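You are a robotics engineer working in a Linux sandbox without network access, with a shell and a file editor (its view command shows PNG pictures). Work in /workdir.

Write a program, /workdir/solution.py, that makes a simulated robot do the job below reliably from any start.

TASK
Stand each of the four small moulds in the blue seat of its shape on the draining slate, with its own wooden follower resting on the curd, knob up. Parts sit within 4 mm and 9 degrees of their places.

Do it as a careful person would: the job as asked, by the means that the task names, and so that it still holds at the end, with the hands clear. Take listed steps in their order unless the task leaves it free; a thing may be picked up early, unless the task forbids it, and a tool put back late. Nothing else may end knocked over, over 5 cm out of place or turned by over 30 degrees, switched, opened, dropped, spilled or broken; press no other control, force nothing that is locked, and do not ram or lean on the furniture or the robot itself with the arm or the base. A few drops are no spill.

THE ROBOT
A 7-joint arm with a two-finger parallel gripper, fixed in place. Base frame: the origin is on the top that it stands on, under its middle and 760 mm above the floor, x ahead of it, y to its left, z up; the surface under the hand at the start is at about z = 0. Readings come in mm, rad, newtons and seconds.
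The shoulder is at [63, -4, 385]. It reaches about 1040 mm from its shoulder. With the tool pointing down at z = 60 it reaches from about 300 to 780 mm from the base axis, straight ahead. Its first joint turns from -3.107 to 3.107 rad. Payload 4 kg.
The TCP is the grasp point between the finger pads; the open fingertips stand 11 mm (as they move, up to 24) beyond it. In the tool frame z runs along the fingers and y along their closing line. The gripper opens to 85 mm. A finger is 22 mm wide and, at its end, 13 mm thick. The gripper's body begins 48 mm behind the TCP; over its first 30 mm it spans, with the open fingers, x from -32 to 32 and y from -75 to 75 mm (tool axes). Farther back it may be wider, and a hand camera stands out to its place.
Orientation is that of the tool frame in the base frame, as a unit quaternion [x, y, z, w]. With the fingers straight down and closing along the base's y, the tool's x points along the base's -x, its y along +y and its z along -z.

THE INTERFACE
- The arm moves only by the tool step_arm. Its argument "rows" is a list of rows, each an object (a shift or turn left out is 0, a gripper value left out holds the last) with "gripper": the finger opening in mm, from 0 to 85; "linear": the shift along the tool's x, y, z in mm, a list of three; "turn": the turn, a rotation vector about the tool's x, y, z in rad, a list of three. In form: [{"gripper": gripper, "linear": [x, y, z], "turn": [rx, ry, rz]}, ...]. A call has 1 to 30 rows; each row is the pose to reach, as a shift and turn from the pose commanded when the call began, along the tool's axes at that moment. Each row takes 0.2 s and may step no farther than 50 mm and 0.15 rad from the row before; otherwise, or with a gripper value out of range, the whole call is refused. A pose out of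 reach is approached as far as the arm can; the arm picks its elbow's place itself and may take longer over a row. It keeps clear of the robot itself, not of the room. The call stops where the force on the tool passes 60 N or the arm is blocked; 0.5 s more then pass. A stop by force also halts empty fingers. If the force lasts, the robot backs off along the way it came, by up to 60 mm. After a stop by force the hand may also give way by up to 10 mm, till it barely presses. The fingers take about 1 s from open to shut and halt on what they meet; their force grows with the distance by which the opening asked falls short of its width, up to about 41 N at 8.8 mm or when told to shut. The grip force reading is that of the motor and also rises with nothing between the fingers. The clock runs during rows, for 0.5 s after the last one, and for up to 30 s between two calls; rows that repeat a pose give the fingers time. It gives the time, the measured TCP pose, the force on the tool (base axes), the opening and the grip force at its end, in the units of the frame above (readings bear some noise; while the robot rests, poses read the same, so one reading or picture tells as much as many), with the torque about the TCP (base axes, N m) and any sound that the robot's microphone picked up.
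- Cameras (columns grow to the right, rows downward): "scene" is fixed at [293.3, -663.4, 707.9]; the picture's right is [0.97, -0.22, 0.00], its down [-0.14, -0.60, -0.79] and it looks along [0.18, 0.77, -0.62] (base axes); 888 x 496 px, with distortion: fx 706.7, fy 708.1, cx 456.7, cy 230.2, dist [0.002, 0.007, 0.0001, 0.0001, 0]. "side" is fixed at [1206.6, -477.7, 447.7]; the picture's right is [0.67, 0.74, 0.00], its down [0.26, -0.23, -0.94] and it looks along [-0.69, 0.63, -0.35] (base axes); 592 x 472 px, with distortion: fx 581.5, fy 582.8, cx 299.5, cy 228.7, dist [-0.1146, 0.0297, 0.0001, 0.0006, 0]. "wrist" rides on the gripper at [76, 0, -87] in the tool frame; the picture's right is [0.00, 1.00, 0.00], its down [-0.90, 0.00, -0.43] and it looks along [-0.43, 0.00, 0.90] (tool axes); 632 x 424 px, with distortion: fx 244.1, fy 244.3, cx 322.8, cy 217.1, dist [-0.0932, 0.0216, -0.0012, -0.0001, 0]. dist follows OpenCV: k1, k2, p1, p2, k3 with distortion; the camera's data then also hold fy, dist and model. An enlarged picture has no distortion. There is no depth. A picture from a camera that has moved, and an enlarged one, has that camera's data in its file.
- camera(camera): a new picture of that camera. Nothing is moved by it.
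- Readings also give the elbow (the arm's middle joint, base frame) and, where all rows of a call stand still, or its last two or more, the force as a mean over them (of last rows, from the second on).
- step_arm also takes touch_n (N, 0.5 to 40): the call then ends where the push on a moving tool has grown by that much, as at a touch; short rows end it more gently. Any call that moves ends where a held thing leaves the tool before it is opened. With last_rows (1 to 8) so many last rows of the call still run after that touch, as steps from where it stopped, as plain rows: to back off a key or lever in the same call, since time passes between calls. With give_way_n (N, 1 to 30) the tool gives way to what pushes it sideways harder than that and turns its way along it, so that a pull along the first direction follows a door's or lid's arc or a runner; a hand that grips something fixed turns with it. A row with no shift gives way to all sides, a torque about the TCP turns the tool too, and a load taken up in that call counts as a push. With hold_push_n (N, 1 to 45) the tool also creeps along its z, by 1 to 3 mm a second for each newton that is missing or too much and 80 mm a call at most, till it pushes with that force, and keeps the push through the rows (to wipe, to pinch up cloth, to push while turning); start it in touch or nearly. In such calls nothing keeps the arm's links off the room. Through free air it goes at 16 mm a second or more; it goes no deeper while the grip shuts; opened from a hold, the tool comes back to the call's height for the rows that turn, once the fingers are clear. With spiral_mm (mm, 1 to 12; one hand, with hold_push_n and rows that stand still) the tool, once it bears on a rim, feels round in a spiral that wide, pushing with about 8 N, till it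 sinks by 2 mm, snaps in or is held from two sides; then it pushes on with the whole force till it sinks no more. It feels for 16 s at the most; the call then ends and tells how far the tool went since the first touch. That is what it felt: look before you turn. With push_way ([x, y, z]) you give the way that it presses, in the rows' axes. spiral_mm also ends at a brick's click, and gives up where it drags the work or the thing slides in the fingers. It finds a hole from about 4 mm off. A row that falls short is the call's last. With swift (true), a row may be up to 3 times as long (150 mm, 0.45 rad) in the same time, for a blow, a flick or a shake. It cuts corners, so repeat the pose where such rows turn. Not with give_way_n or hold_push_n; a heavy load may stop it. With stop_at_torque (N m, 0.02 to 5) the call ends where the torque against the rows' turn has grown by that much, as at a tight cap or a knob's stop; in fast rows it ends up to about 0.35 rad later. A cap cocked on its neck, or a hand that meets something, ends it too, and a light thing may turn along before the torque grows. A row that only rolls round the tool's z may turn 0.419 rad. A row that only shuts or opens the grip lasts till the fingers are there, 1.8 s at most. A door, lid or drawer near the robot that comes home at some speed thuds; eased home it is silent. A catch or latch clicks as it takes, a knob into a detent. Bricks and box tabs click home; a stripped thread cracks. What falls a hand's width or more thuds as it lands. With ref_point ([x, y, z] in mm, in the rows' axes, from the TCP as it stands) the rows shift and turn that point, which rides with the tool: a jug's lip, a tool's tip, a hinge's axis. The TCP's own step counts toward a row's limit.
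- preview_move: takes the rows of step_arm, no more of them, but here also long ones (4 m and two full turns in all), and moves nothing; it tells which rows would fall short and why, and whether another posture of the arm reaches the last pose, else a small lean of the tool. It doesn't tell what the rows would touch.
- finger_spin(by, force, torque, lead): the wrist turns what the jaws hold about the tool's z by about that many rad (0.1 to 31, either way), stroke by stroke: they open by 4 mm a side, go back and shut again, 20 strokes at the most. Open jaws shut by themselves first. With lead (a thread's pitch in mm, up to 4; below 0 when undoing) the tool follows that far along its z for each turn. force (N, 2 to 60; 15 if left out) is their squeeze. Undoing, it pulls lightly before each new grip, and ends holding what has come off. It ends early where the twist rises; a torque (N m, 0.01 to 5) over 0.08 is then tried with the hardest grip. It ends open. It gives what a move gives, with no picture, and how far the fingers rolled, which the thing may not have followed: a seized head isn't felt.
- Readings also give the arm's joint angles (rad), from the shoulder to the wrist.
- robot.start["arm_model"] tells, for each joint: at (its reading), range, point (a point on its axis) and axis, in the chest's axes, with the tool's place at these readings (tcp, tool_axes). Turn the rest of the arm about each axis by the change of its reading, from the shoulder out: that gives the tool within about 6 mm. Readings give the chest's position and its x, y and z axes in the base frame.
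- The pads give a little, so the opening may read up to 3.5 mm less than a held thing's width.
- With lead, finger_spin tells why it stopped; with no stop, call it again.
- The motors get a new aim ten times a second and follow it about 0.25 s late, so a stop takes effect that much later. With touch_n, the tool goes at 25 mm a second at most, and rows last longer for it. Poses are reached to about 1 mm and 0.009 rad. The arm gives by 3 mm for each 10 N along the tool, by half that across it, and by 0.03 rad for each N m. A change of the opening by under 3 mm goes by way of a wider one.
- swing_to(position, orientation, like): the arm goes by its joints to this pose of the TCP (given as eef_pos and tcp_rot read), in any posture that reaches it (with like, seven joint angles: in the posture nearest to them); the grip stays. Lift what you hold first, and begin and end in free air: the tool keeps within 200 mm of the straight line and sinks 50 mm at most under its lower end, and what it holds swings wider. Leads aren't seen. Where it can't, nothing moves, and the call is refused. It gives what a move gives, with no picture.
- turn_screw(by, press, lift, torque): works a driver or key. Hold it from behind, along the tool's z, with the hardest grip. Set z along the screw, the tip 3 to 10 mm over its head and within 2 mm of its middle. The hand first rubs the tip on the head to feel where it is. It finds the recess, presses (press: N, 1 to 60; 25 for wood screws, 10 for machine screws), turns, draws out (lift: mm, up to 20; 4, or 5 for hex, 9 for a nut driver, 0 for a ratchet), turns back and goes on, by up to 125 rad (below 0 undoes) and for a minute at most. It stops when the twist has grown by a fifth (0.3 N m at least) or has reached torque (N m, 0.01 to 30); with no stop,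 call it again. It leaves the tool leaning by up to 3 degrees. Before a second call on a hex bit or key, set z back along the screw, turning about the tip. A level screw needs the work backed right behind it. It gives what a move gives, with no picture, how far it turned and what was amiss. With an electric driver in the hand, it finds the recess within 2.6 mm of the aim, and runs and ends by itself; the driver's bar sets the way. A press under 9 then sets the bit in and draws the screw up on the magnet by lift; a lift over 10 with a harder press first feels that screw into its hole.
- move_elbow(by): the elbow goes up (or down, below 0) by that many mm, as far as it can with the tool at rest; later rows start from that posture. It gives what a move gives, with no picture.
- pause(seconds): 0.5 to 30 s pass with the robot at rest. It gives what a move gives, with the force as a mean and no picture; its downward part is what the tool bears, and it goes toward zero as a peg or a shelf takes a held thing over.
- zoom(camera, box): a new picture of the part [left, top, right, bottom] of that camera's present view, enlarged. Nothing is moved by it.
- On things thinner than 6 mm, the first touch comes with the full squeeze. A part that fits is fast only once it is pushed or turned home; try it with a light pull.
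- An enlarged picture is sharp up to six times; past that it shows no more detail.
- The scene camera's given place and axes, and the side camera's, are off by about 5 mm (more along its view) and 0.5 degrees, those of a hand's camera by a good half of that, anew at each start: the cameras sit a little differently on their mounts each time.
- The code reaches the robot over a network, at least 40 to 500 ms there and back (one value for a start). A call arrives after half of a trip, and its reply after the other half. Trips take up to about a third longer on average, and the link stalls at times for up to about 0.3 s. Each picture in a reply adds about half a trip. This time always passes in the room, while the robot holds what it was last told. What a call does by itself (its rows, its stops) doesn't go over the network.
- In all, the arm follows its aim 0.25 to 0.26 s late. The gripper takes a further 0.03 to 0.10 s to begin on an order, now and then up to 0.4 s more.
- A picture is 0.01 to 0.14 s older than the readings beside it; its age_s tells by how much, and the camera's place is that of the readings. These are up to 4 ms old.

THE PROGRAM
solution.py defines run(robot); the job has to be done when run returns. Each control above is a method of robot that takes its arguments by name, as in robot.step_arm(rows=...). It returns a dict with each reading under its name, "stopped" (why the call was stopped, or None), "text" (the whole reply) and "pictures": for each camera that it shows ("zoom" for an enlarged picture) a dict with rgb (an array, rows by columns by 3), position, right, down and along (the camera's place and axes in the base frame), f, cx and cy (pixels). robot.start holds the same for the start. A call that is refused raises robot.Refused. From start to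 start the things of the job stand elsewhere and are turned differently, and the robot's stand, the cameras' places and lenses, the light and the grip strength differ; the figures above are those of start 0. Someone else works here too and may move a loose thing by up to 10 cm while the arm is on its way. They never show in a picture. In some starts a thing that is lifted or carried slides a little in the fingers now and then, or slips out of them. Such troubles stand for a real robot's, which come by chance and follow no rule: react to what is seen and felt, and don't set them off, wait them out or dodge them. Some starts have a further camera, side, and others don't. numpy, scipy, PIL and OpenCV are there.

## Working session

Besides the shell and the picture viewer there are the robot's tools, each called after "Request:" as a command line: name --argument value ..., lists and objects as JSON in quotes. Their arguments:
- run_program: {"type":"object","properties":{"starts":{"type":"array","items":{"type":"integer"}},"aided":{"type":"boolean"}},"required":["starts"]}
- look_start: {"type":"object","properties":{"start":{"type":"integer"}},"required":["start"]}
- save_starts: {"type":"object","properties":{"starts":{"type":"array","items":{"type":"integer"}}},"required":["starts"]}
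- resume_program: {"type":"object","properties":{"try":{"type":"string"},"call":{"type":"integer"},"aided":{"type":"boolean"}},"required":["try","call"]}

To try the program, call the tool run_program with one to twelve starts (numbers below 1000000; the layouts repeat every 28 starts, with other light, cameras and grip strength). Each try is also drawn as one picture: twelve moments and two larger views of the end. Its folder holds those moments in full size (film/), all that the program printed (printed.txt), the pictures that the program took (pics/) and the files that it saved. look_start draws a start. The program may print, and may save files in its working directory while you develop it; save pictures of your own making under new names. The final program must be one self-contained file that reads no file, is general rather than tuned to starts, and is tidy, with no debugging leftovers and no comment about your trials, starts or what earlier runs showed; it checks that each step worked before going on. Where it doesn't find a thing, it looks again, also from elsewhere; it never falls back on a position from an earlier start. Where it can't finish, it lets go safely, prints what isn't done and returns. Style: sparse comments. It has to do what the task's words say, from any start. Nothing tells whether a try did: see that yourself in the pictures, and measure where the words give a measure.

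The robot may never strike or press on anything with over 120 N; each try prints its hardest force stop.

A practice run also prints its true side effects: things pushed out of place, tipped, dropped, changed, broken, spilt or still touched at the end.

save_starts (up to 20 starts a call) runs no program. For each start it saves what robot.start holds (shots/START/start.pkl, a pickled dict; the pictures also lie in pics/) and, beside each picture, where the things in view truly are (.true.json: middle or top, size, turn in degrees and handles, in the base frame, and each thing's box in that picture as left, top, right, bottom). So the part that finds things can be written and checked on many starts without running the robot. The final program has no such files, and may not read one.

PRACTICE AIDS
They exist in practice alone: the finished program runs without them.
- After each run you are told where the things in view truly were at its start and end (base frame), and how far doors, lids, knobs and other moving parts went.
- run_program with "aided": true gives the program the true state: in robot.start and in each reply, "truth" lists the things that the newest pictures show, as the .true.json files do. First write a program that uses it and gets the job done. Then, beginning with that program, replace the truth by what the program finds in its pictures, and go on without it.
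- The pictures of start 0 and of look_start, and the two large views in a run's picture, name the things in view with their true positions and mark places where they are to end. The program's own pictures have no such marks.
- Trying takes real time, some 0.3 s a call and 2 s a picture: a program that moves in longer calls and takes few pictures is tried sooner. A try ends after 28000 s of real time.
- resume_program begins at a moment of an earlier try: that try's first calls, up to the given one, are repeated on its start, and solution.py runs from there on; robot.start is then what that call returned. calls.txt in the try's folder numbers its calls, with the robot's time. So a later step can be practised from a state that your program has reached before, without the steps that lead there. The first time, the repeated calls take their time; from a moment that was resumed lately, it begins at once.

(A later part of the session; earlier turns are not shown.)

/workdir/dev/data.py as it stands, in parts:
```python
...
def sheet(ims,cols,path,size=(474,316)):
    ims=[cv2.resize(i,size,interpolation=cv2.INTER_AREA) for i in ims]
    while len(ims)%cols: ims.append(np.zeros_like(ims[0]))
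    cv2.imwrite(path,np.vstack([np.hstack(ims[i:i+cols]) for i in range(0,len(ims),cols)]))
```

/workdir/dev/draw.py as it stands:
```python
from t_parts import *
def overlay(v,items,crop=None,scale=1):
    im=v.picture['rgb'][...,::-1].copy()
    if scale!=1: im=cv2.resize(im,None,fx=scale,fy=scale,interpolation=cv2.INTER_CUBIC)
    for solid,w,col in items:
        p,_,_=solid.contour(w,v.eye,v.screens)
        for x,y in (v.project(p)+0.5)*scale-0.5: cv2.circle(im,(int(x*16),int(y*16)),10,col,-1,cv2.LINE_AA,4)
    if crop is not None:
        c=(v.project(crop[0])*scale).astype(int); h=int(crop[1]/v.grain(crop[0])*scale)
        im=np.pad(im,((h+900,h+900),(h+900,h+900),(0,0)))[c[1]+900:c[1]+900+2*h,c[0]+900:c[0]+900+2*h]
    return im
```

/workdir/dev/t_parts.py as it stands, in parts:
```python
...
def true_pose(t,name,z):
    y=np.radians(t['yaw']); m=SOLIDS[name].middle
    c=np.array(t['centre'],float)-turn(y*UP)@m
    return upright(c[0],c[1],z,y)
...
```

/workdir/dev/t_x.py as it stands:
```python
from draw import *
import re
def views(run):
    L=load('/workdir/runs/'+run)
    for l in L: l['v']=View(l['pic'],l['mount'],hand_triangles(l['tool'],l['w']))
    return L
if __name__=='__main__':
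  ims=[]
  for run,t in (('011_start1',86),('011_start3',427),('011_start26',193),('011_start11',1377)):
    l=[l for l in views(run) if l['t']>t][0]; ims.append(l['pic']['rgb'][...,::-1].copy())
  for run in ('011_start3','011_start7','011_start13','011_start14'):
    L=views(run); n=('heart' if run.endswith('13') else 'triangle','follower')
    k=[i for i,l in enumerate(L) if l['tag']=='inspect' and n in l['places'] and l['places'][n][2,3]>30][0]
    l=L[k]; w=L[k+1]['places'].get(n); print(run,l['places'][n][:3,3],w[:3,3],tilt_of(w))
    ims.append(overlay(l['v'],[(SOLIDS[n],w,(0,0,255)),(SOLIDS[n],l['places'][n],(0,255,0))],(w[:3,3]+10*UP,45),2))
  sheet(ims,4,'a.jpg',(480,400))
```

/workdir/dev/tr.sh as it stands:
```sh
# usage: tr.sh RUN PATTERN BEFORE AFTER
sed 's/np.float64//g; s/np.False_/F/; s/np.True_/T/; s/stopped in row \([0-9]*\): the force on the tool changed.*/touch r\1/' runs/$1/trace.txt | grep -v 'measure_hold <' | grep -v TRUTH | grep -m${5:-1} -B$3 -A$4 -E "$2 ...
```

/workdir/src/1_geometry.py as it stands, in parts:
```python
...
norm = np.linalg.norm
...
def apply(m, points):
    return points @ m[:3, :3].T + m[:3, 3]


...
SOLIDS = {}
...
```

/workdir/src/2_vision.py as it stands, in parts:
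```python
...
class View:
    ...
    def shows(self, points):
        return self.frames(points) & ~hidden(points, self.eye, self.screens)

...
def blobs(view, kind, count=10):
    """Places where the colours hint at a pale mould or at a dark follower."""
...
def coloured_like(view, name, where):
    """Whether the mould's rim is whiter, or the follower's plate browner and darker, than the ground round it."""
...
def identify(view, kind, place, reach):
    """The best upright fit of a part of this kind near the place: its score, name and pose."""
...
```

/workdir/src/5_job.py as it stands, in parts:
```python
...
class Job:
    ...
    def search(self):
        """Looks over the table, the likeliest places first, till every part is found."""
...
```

View /workdir/dev/a.jpg

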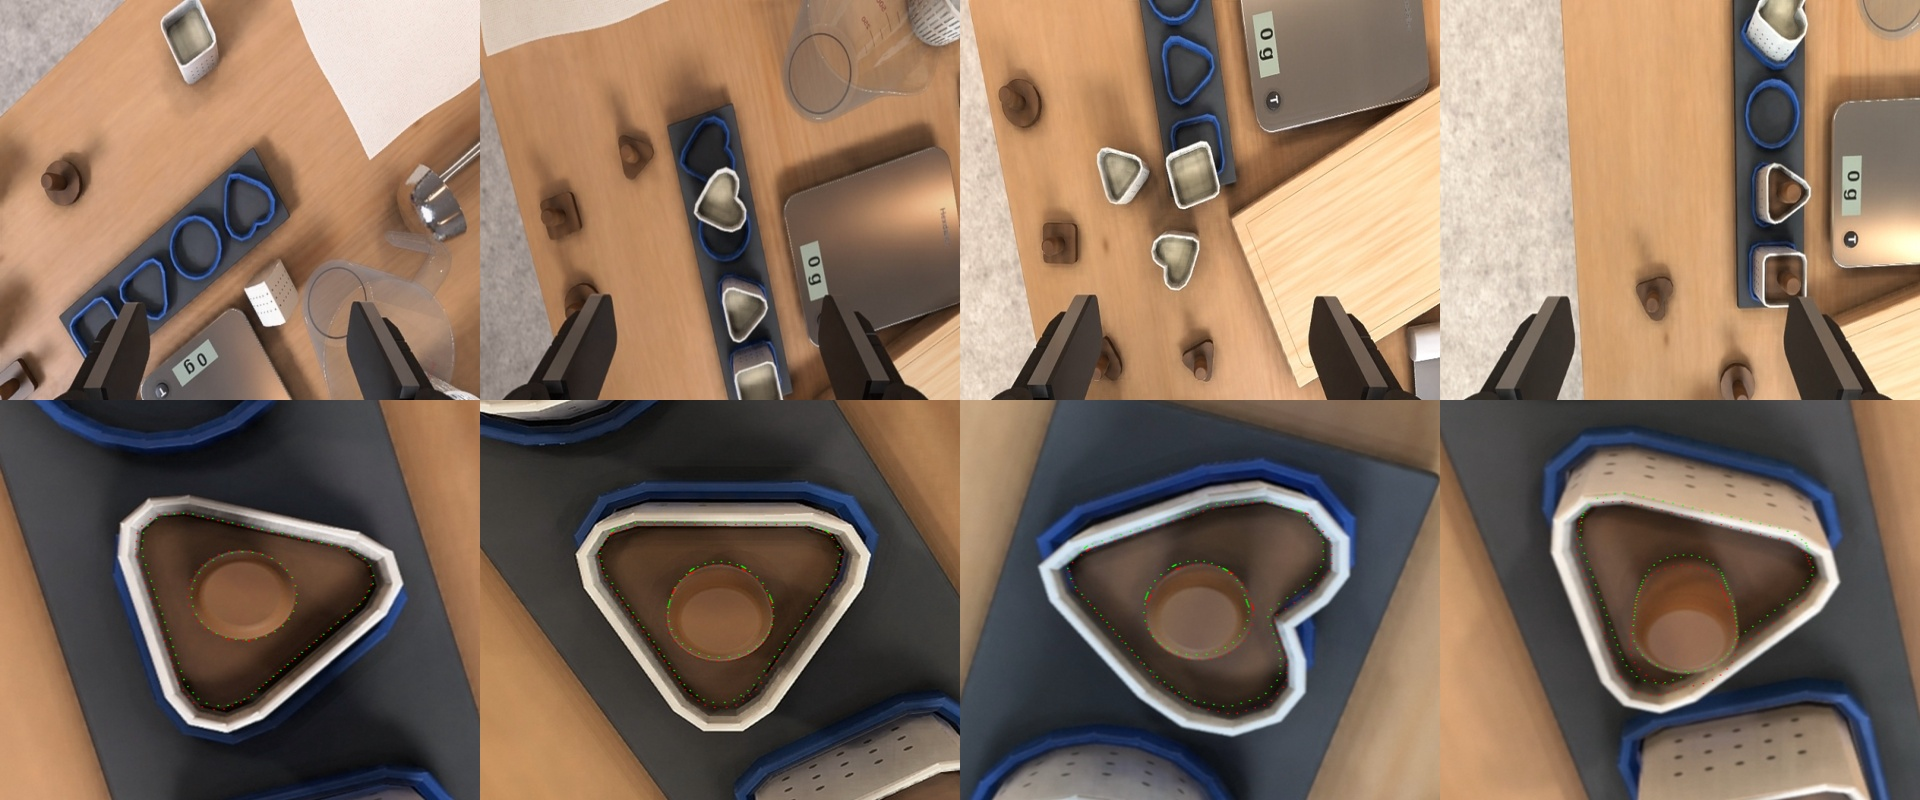

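```bash
cd /workdir/dev; cat > t_y.py <<'EOF'
from t_x import *
ims=[]
for run,n in (('011_start3',('round','mould')),('011_start11',('round','mould')),('011_start12',('square','follower'))):
    L=views(run); T=true_pose(L[-1]['T'][' '.join(n)] if n[1]=='mould' else dict(centre=[299,34,20],yaw=-86),n,0.5)
    S=[l for l in L if l['tag']=='search'][:14]
    vis=[round(l['v'].shows(apply(T,SOLIDS[n].vertices)).mean(),2) for l in S]; print(run,np.array(vis))
    for k in np.argsort(vis)[::-1][:2]:
        v=S[k]['v']; B=blobs(v,n[1]); s,m,w=identify(v,n[1],T[:3,3],12)
        print(k,norm(B[:,:2]-T[:2,3],axis=1).round(),s,m,m and coloured_like(v,m,w))
        ims.append(overlay(v,[(SOLIDS[n],T,(0,0,255))]))
L=views('011_start26'); S=[l for l in L if l['tag']=='pick' and l['t']>200]
for l in S[2:4]: ims.append(overlay(l['v'],[(SOLIDS[n],w,(0,0,255)) for n,w in l['places'].items()]))
sheet(ims,4,'a.jpg',(480,340))
EOF
python3 t_y.py; cd ..; sh dev/tr.sh 011_start26 'move !.*slipped' 0 70 | grep -v '   #' | grep -E 'record|move' | head -14
```

```text
011_start3 [0.   0.   0.   0.   0.   0.06 0.   0.   0.   0.   0.   0.   0.   0.  ]
5 [163. 266. 300. 255. 355. 193. 199. 229. 146.  66.] 0.0 None None
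13 [434. 502.] 0.0 None None
011_start11 [0.   0.   0.   0.05 0.   0.   0.   0.   0.   0.   0.   0.   0.   0.  ]
3 [342. 216. 241. 240. 195. 230. 242. 166. 173. 275.] 0.0 None None
13 [316. 398.] 0.0 None None
011_start12 [0. 0. 0. 0. 0. 0. 0. 0. 0. 0. 0. 0. 0. 0.]
13 [407. 370. 597. 643. 606. 377. 480. 327. 513. 447.] 0.0 None None
12 [430. 692. 266. 164. 279. 317. 377.] 0.0 None None
 192.8 move ! Setback('it slipped out of the fingers')
 303.7 move < (('triangle', 'mould'), 'cost 0.6', [510.56, 0.02, 39.94, -0.94, -0.0, -0.0], [604.93, -0.15, 53.54, -0.9, 0.0, 0.0], (49.6))
 312.3 record > (('triangle', 'mould'), [568.6, 5.1, 1.1], '0.79', 'err [-3.4, 6.9, 1.1] yaw 0.7 tilt 0.0/0 age 0', F)
 312.3 record > (('round', 'follower'), [665.8, 124.3, 1.2], '0.70', 'err [-0.2, 1.3, 0.8] yaw -4.9 tilt 0.0/0 age 0', False)
 312.3 record > (('square', 'follower'), [514.7, 108.1, 1.2], '0.78', 'err [0.7, 1.1, 0.8] yaw -0.1 tilt 0.0/0 age 0', False)
 318.6 record > (('triangle', 'mould'), [568.5, 5.1, 1.1], '0.82', 'err [-3.6, 6.9, 1.1] yaw 0.7 tilt 0.0/0 age 0', F)
 334.3 record > (('triangle', 'mould'), [655.6, -90.5, 14.5], '0.28', 'err [-3.2, 6.7, 0.5] yaw 0.2 tilt 0.2/0 age 0', T)
 338.4 record > (('triangle', 'mould'), [655.5, -90.4, 15.3], '0.74', 'err [-3.3, 7.7, 1.3] yaw 0.4 tilt 0.1/0 age 0', T)
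 343.2 record > (('heart', 'mould'), [475.4, -46.6, 1.1], '0.91', 'err [-0.7, 2.0, 1.1] yaw 0.0 tilt 0.0/0 age 0', F)
```

View /workdir/dev/a.jpg

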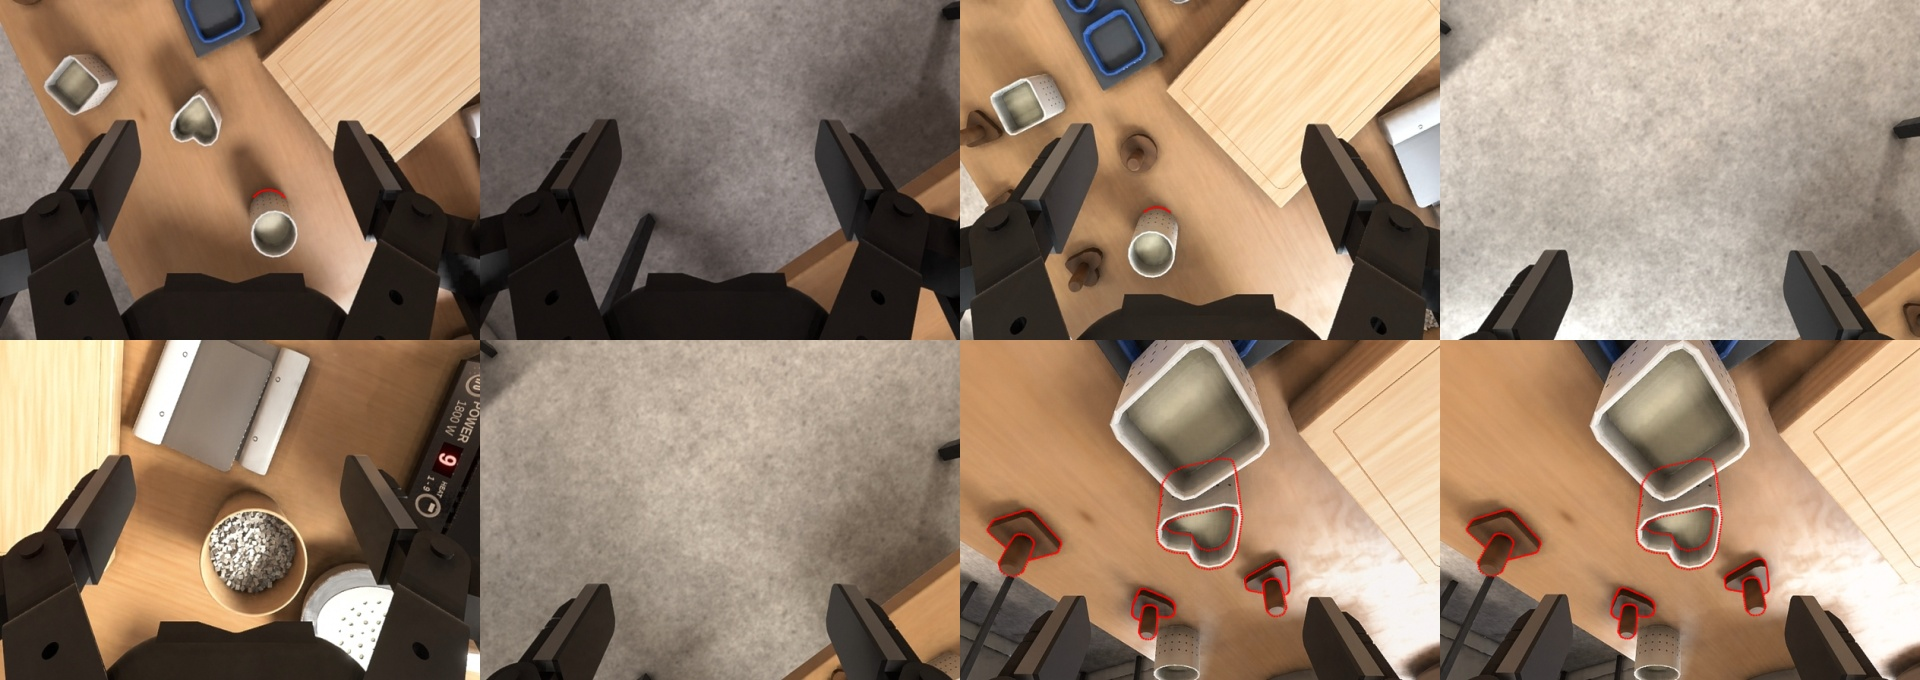

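```bash
cd /workdir; for r in runs/01[01]_*; do echo $r $(grep -c 'unwind <' $r/trace.txt); done | tr '\n' ' '; echo; for r in 010_start0 011_start6 011_start9 011_start21; do echo == $r; sh dev/tr.sh $r 'unwind <' 2 2 2 | sed 's/F \[[^]]*\]//' | cut -c1-200; done; grep -h 'stopped\|short' runs/01[01]_*/trace.txt | grep -v 'force on the tool changed' | grep -v 'held thing' | head -5 | cut -c1-220
```

```text
runs/010_start0 1 runs/010_start2 0 runs/011_start1 0 runs/011_start11 1 runs/011_start12 0 runs/011_start13 0 runs/011_start14 2 runs/011_start21 0 runs/011_start26 0 runs/011_start3 0 runs/011_start5 0 runs/011_start6 0 runs/011_start7 0 runs/011_start9 1 
== 010_start0
 273.4    #160 step_arm 1  [356.4, 107.0, 46.9]  w 17.6 40.2 j [-0.8, 1.6, -1.3, 1.9, 1.1, 1.1, 1.3]  
 274.2    #161 step_arm 1  [356.6, 106.5, 58.7]  w 17.6 40.4 j [-0.8, 1.6, -1.3, 2.0, 1.1, 1.1, 1.3]  
 274.2 unwind < 
 276.3    #162 step_arm 7  [354.9, 107.5, 260.1]  w 17.6 40.0 j [-0.8, 1.2, -1.6, 1.9, 0.7, 1.3, 1.3]  
 280.3    #163 swing_to 0  [512.0, 162.8, 259.9]  w 17.6 40.0 j [-0.2, 0.8, -0.4, 1.3, -0.2, 1.3, 2.2]  
== 011_start6
== 011_start9
 491.7    #306 step_arm 1  [502.7, -124.0, 45.6]  w 17.5 37.6 j [-1.0, 1.5, -1.2, 1.5, 1.0, 1.2, 1.6]  
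 492.6    #307 step_arm 1  [502.4, -125.1, 57.9]  w 17.5 37.3 j [-1.0, 1.5, -1.2, 1.5, 1.0, 1.2, 1.6]  
 492.6 unwind < 
 494.7    #308 step_arm 7  [502.7, -124.5, 260.5]  w 17.5 37.0 j [-1.0, 1.2, -1.4, 1.4, 0.7, 1.5, 1.6]  
 498.1    #309 swing_to 0  [522.8, -129.2, 260.6]  w 17.5 37.4 j [-0.7, 0.8, -0.4, 1.4, -0.1, 1.3, 2.1]  
== 011_start21
```

```bash
cd /workdir; cat > dev/stats.py <<'EOF'
import re,glob,sys,ast,numpy as np
for f in sorted(sum((glob.glob('/workdir/runs/%s_*/trace.txt'%p) for p in sys.argv[1:]),[])):
    name=None; out=[]
    for line in open(f):
        line=line.replace('np.float64','')
        m=re.search(r"move < \(\('(\w+)', '(\w+)'\)",line)
        if m: name=m[1][0]+m[2][0]
        m=re.search(r"measure_hold > (.*)",line)
        if m:
            d,r,s,e=ast.literal_eval(m[1]); hold=(d,r,s,e)
        m=re.search(r"lower > (\S+)",line)
        if m and (np.linalg.norm(hold[0])>2.2 or np.linalg.norm(hold[1])>3 or abs(float(m[1]))>2.2 or float(hold[2])<0.35): out.append('  %s %s %s %s %s low %.1f'%(name,*hold[:3],hold[3][:-6],float(m[1])))
    print(f.split('/')[-2]); print('\n'.join(out)) if out else None
EOF
python3 dev/stats.py 010 011
```

```text
010_start0
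  rf [0.2, 0.2, -0.2] [0.0, 0.0, -0.0] 0.36 err [0.7, -0.3, 1.3] yaw -5.5 tilt 0.3/0 low 2.7
010_start2
  hm [-1.4, 0.2, 2.6] [0.1, 1.5, 1.0] 0.56 err [1.1, 1.1, 3.0] yaw -0.6 tilt 1.6/2 low 4.1
  hm [-1.3, -0.3, 2.4] [-0.0, 0.6, -0.2] 0.55 err [-0.1, 1.2, 0.3] yaw -0.4 tilt 2.5/2 low 1.4
  sf [-1.7, -0.6, 11.5] [0.1, -3.2, 3.4] 0.54 err [1.1, 1.7, 1.6] yaw 0.9 tilt 3.1/1 low 1.5
  tf [-1.6, -0.6, 3.4] [0.2, -0.2, -2.2] 0.59 err [0.2, 1.1, 0.1] yaw -0.2 tilt 0.6/1 low -1.4
  hf [-1.5, 0.2, 3.4] [0.3, 0.0, 1.1] 0.57 err [0.8, -0.9, -2.7] yaw -0.2 tilt 0.4/1 low -2.9
011_start1
  tm [-1.0, -2.4, 0.3] [-0.1, 0.4, 0.5] 0.64 err [-7.0, 7.1, -0.1] yaw -0.2 tilt 0.3/0 low -0.5
  sf [0.3, -2.7, -0.7] [-0.1, -0.8, 0.2] 0.52 err [-1.1, 0.9, 0.8] yaw -0.6 tilt 0.8/0 low 0.2
  sf [1.9, 0.0, 3.9] [0.1, -0.6, -0.8] 0.55 err [-0.9, 1.4, 0.9] yaw -0.3 tilt 0.5/0 low 0.4
  sf [1.0, -0.8, 4.2] [0.0, -0.4, 0.1] 0.51 err [-1.3, 1.0, 0.8] yaw -0.1 tilt 0.9/0 low -0.2
  sf [-0.2, -1.2, 5.8] [-0.0, -0.9, 0.2] 0.51 err [-0.4, 1.5, 1.2] yaw -0.6 tilt 1.3/0 low 0.7
  sf [0.9, -0.9, 4.3] [-0.2, 0.2, 1.3] 0.51 err [-1.2, 0.9, 1.2] yaw -0.3 tilt 0.4/1 low -0.0
  sf [1.3, -1.9, 5.4] [0.0, -1.5, -0.3] 0.54 err [-0.2, 1.3, 1.6] yaw -0.5 tilt 1.5/0 low 1.1
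  sf [-2.4, -2.4, 7.5] [-0.2, 0.0, 2.1] 0.46 err [-0.7, 1.3, 0.3] yaw -1.9 tilt 0.2/3 low -0.7
011_start11
  sm [0.2, 2.4, 0.4] [0.1, -1.3, -0.1] 0.64 err [-0.9, -0.7, -0.5] yaw 0.3 tilt 1.0/0 low 0.8
  hm [-1.9, 2.0, -0.2] [-0.0, 0.2, -0.1] 0.67 err [-0.8, -0.5, 0.2] yaw 0.1 tilt 0.4/0 low 0.4
  tf [0.4, 2.6, -0.4] [0.2, -1.0, -0.4] 0.62 err [-1.1, -0.8, 0.5] yaw -0.1 tilt 0.7/1 low -0.2
011_start12
  hf [-2.0, 0.4, 6.5] [-0.1, 0.5, -0.6] 0.47 err [0.2, 0.4, -0.7] yaw 1.5 tilt 0.3/1 low -2.1
  hf [-1.2, -0.9, 3.5] [0.1, -0.3, -1.7] 0.44 err [0.3, -0.2, 0.7] yaw 0.9 tilt 1.4/1 low 0.3
  hf [-2.7, -0.1, 6.5] [-0.0, 0.7, -0.9] 0.46 err [-0.6, 0.2, -1.6] yaw 1.3 tilt 0.4/1 low -1.9
011_start13
  hm [-0.7, -0.6, 5.1] [0.1, 0.6, -0.1] 0.69 err [-0.6, -0.4, -0.6] yaw -0.6 tilt 0.5/0 low -0.3
  tf [1.5, 0.6, 4.6] [0.2, -1.2, 0.2] 0.58 err [-4.0, 5.9, 0.7] yaw 0.4 tilt 0.6/1 low -0.2
  tf [0.7, -0.7, 11.2] [0.1, -1.6, 2.3] 0.52 err [-4.2, 6.5, 1.2] yaw 1.4 tilt 1.2/0 low -0.1
  hf [-2.5, 0.6, 6.5] [-0.1, -1.6, -0.5] 0.56 err [-0.1, -0.9, 0.4] yaw 1.3 tilt 2.5/3 low -0.7
  hf [-1.7, 0.2, 7.7] [0.1, -0.2, -0.7] 0.55 err [-0.8, -0.4, 0.6] yaw 1.4 tilt 1.3/1 low -0.2
  hf [0.6, 0.6, 0.6] [-0.3, -1.9, -2.6] 0.52 err [1.0, -0.7, 5.4] yaw 1.7 tilt 2.4/1 low 4.3
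  hf [-0.1, 0.6, 0.6] [-0.2, -2.4, -0.1] 0.52 err [0.9, -0.8, 4.0] yaw 2.1 tilt 4.9/2 low 4.2
  hf [-1.1, 1.0, 4.9] [-0.2, -3.6, -1.7] 0.52 err [1.4, -0.7, 4.7] yaw 2.4 tilt 4.5/1 low 4.1
  hf [-2.0, 0.3, 2.3] [0.0, -0.2, 0.0] 0.52 err [0.1, -1.5, 2.0] yaw 2.9 tilt 5.2/4 low 1.5
  hf [-2.0, 1.1, 7.1] [-0.1, -2.9, -1.0] 0.55 err [0.8, -0.4, 3.8] yaw 1.9 tilt 3.6/1 low 2.5
011_start14
  sm [-0.1, 2.2, 0.4] [-0.0, 0.3, 0.2] 0.67 err [-0.4, -0.9, 0.4] yaw -0.3 tilt 0.5/0 low 0.1
  tm [-0.4, 2.2, 0.1] [0.1, 0.3, 0.4] 0.70 err [-4.1, 5.8, 0.6] yaw -0.5 tilt 0.7/0 low 0.3
  hm [0.4, 4.2, -0.2] [-0.0, -1.1, 0.8] 0.74 err [-0.1, -1.0, 0.9] yaw 0.4 tilt 1.4/0 low 1.2
  hf [-1.5, -0.5, 5.3] [-0.1, -0.2, 0.8] 0.41 err [-0.3, -1.8, 0.3] yaw 0.5 tilt 0.6/0 low -0.1
011_start21
011_start26
011_start3
  sf [0.2, -0.0, 0.6] [0.0, -1.2, 2.9] 0.54 err [-1.0, -0.1, -0.0] yaw -2.5 tilt 1.3/1 low -1.3
  sf [1.2, 0.9, 5.9] [0.1, -0.7, -0.1] 0.66 err [-1.3, -0.3, 1.7] yaw 0.0 tilt 0.6/1 low -0.1
  sf [-0.3, 1.5, 4.7] [0.2, -0.5, -0.2] 0.71 err [-0.9, -0.6, 1.4] yaw -0.2 tilt 1.1/1 low -0.3
011_start5
  sm [1.7, 1.5, 0.4] [0.2, 0.0, -0.1] 0.71 err [-0.4, -0.4, -0.4] yaw 0.3 tilt 0.3/0 low 0.3
011_start6
  hf [0.8, 0.4, 0.1] [0.1, 0.3, 0.6] 0.34 err [1.0, -0.9, 1.1] yaw -0.8 tilt 0.3/0 low 0.6
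011_start7
  tf [1.3, -0.1, 4.5] [-0.0, -0.1, 0.4] 0.61 err [8.5, 0.2, 0.3] yaw 0.3 tilt 0.1/0 low -0.7
011_start9
  hm [-1.3, -1.8, -1.1] [-0.0, 0.1, -0.1] 0.68 err [0.3, 1.6, 1.9] yaw 0.5 tilt 0.1/0 low 1.1
  rf [-1.2, -0.4, 3.9] [-0.1, -0.3, -1.5] 0.46 err [-0.1, 0.2, 2.5] yaw -8.0 tilt 1.6/2 low 0.5
  rf [-1.3, -0.4, 4.3] [-0.2, 0.2, -1.5] 0.49 err [0.1, 0.8, 1.3] yaw 7.5 tilt 1.3/1 low -0.4
  rf [-1.1, -0.4, 4.0] [-0.1, 0.3, -1.3] 0.50 err [-0.6, 0.3, 2.2] yaw 7.3 tilt 0.4/1 low 0.1
  rf [-1.7, -0.2, 4.0] [-0.1, 0.2, -1.7] 0.48 err [0.1, 0.4, 1.2] yaw 8.1 tilt 1.3/1 low 0.1
  rf [-1.0, -0.4, 3.1] [-0.1, 0.3, -1.7] 0.49 err [0.6, 0.1, 1.3] yaw -8.6 tilt 0.5/1 low 0.1
  rf [-2.1, -0.5, 4.6] [-0.1, -0.1, -2.0] 0.50 err [0.0, 0.0, 1.9] yaw -5.8 tilt 1.3/1 low -0.2
  rf [-1.9, 0.7, 5.4] [-0.1, 0.4, -0.7] 0.55 err [-0.1, 0.5, 0.7] yaw 1.5 tilt 0.5/0 low -0.9
```

```bash
cd /workdir; ls; wc -l src/*.py dev/*.py; cat src/1_geometry.py
```

```text
dev
pics
runs
shots
solution.py
src
start0
  181 src/1_geometry.py
  269 src/2_vision.py
  140 src/3_arm.py
  183 src/4_plan.py
  304 src/5_job.py
   41 dev/base0.py
   39 dev/collect.py
   11 dev/data.py
   11 dev/draw.py
  136 dev/eng.py
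   88 dev/modelfit.py
   25 dev/rect.py
   60 dev/spy.py
   13 dev/stats.py
   14 dev/t_close.py
   25 dev/t_col.py
   18 dev/t_col2.py
   14 dev/t_hand.py
   31 dev/t_parts.py
   25 dev/t_plan.py
    7 dev/t_prof.py
    5 dev/t_sheet.py
   16 dev/t_slate.py
   14 dev/t_spot.py
   16 dev/t_x.py
   13 dev/t_y.py
   13 dev/tab.py
   17 dev/tab2.py
 1729 total
"""Stand four cheese moulds in their seats on the slate and lay each one's follower on its curd.

Lengths are in mm, poses are 4x4 matrices in the base frame. A part's origin is the middle of its foot.
"""
from collections import namedtuple
from functools import lru_cache
from operator import itemgetter

import cv2
import numpy as np
from scipy.ndimage import maximum_filter
from scipy.spatial import ConvexHull
from scipy.spatial.transform import Rotation

UP = np.array([0.0, 0.0, 1.0])
inverse = np.linalg.inv
norm = np.linalg.norm
first = itemgetter(0)


# Geometry

def unit(v):
    return v / np.maximum(norm(v, axis=-1, keepdims=True), 1e-12)


def wrap(angle):
    return (angle + np.pi) % (2 * np.pi) - np.pi


def turn(vector):
    return cv2.Rodrigues(np.array(vector, float))[0]


def turn_between(a, b):
    return Rotation.from_matrix(b[:3, :3] @ a[:3, :3].T).as_rotvec()


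def pose(rotation, position):
    m = np.eye(4)
    m[:3, :3], m[:3, 3] = rotation, position
    return m


def upright(x, y, z, yaw):
    return pose(turn(yaw * UP), (x, y, z))


def shifted(m, by):
    return pose(m[:3, :3], m[:3, 3] + by)


def apply(m, points):
    return points @ m[:3, :3].T + m[:3, 3]


def yaw_of(m):
    return np.arctan2(m[1, 0] - m[0, 1], m[0, 0] + m[1, 1])


def tilt_of(m):
    return np.degrees(np.arccos(np.clip(m[2, 2], -1, 1)))


def apart(a, b):
    return norm(a[:2, 3] - b[:2, 3])


def repeated(corner, times):
    z = np.array([complex(*p) for p in corner])
    z = np.concatenate([z * np.exp(2j * np.pi * k / times) for k in range(times)])
    return np.c_[z.real, z.imag]


def mirrored(half):
    return np.array(half + [(-x, y) for x, y in half[-2:0:-1]])


def ring(polygon, grow, z):
    along = unit(np.roll(polygon, -1, 0) - polygon)
    out = np.c_[along[:, 1], -along[:, 0]]
    before = np.roll(out, 1, 0)
    mitre = (out + before) / (1 + (out * before).sum(1))[:, None]
    return np.c_[polygon + grow * mitre, np.full(len(polygon), z)]


def loft(polygon, profile):
    return np.array([ring(polygon, grow, z) for grow, z in profile])


def box(low, high):
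    (x0, y0, z0), (x1, y1, z1) = np.minimum(low, high), np.maximum(low, high)
    return loft(np.array([(x0, y0), (x1, y0), (x1, y1), (x0, y1)], float), [(0, z0), (0, z1)])


class Solid:
    """A body made of lofts (stacks of rings). A hollow loft ends inside itself, on a floor whose edge shows."""

    def __init__(self, lofts, hollow=False, capped=True, spacing=2.0):
        edges, triangles = [], []
        for rings in lofts:
            ahead = np.roll(rings, -1, 1)
            n = rings.shape[1]
            sides = unit(np.cross((ahead - rings)[:-1], rings[1:] - rings[:-1]))
            faces = [np.tile(-UP, (n, 1)), *sides, np.tile(-UP if hollow else UP, (n, 1))]
            for k in range(len(rings)):
                edges += zip(rings[k], ahead[k], faces[k + 1], faces[k])
            for k in range(len(rings) - 1):
                edges += zip(rings[k], rings[k + 1], np.roll(sides[k], 1, 0), sides[k])
                triangles += [*zip(rings[k], ahead[k], ahead[k + 1]), *zip(rings[k], ahead[k + 1], rings[k + 1])]
            if capped:
                triangles += zip(ahead[0], rings[0], [rings[0].mean(0)] * n)
                triangles += zip(rings[-1], ahead[-1], [rings[-1].mean(0)] * n)
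        self.triangles = np.array(triangles)
        self.vertices = np.concatenate([rings.reshape(-1, 3) for rings in lofts])
        self.middle = (self.vertices.min(0) + self.vertices.max(0)) / 2
        self.planes = np.unique(ConvexHull(self.vertices).equations.round(3), axis=0)
        a, b, left, right = map(np.array, zip(*edges))
        length = norm(b - a, axis=1)
        counts = np.maximum(1, np.round(length / spacing)).astype(int)
        edge = np.repeat(np.arange(len(a)), counts)
        share = np.concatenate([(np.arange(c) + 0.5) / c for c in counts])[:, None]
        self.points = a[edge] * (1 - share) + b[edge] * share
        self.tangents, self.lengths = unit(b - a)[edge], (length / counts)[edge]
        self.left, self.right = left[edge], right[edge]

    def contour(self, where, eye, screens=None):
        """The outline seen from the eye: points, outward directions across the line of sight, lengths."""
        sight = (eye - where[:3, 3]) @ where[:3, :3] - self.points
        front = np.einsum('ij,ij->i', sight, self.left) > 0
        keep = front != (np.einsum('ij,ij->i', sight, self.right) > 0)
        points = apply(where, self.points[keep])
        tangents = self.tangents[keep] @ where[:3, :3].T * np.where(front[keep], 1, -1)[:, None]
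        across = np.cross(tangents, unit(eye - points))
        lengths, across = self.lengths[keep] * norm(across, axis=1), unit(across)
        triangles = apply(where, self.triangles)
        if screens is not None:
            triangles = np.concatenate([triangles, screens])
        seen = ~hidden(points + 0.05 * across, eye, triangles)
        return points[seen], across[seen], lengths[seen]

    def distance(self, where, points):
        local = (points - where[:3, 3]) @ where[:3, :3]
        return (local @ self.planes[:, :3].T + self.planes[:, 3]).max(1).min()


def hidden(points, eye, triangles):
    a, b, c = (triangles - eye).transpose(1, 0, 2)
    bc = np.cross(b, c)
    volume = np.einsum('ij,ij->i', a, bc)
    facing = volume < -1e-3
    a, b, c, scale = a[facing], b[facing], c[facing], volume[facing, None]
    u, v, w = ((points - eye) @ (side / scale).T for side in (bc[facing], np.cross(c, a), np.cross(a, b)))
    return ((u > 0) & (v > 0) & (w > 0) & (u + v + w > 1.003)).any(1)


# The things of the job

OUTLINES = {
    'heart': mirrored([(0, -30.7), (6.9, -26.8), (23.9, -4.9), (28.4, 5.1), (27.9, 15.1), (21.9, 23.0),
                       (14.0, 25.6), (7.1, 23.6), (0, 19.1)]),
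    'round': repeated([(27.9, 0)], 20),
    'triangle': repeated([(9.5, 24.4), (3.8, 29.2), (-3.8, 29.2), (-9.5, 24.4)], 3),
    'square': repeated([(25.4, 17.5), (23.1, 23.1), (17.5, 25.4)], 4),
}
SYMMETRY = {'heart': 1, 'round': 20, 'triangle': 3, 'square': 4}
SEAT_PLACE = {'heart': -118.5, 'round': -39.5, 'triangle': 39.5, 'square': 118.5}
SLATE_TOP, SEAT_TOP, MOULD_TOP, CURD, KNOB_RADIUS = 13.6, 23.0, 48.0, 33.0, 9.0
MOULD_PROFILE = [(0, 0), (0, 47.7), (-0.8, MOULD_TOP), (-2.9, 45.7), (-2.9, CURD)]
SEAT_PROFILE = [(5.6, 13.3), (5.6, 22.5), (4.4, SEAT_TOP), (1.1, 19.8), (1.1, 13.3)]
PLATE_PROFILE = [(-4.1, 0.3), (-4.1, 8.7)]
KNOB = loft(repeated([(KNOB_RADIUS + 0.1, 0)], 16), [(-1.0, 8.7), (0, 22), (0, 35), (-2.4, 39)])

SOLIDS = {}
for _shape, _outline in OUTLINES.items():
    SOLIDS[_shape, 'mould'] = Solid([loft(_outline, MOULD_PROFILE)], hollow=True)
    SOLIDS[_shape, 'follower'] = Solid([loft(_outline, PLATE_PROFILE), KNOB])
SEATS = Solid([loft(OUTLINES[s] + (u, 0), SEAT_PROFILE) for s, u in SEAT_PLACE.items()], hollow=True, capped=False)
SLATE = Solid([box((-160, -44, 0), (160, 44, SEAT_TOP))])
```

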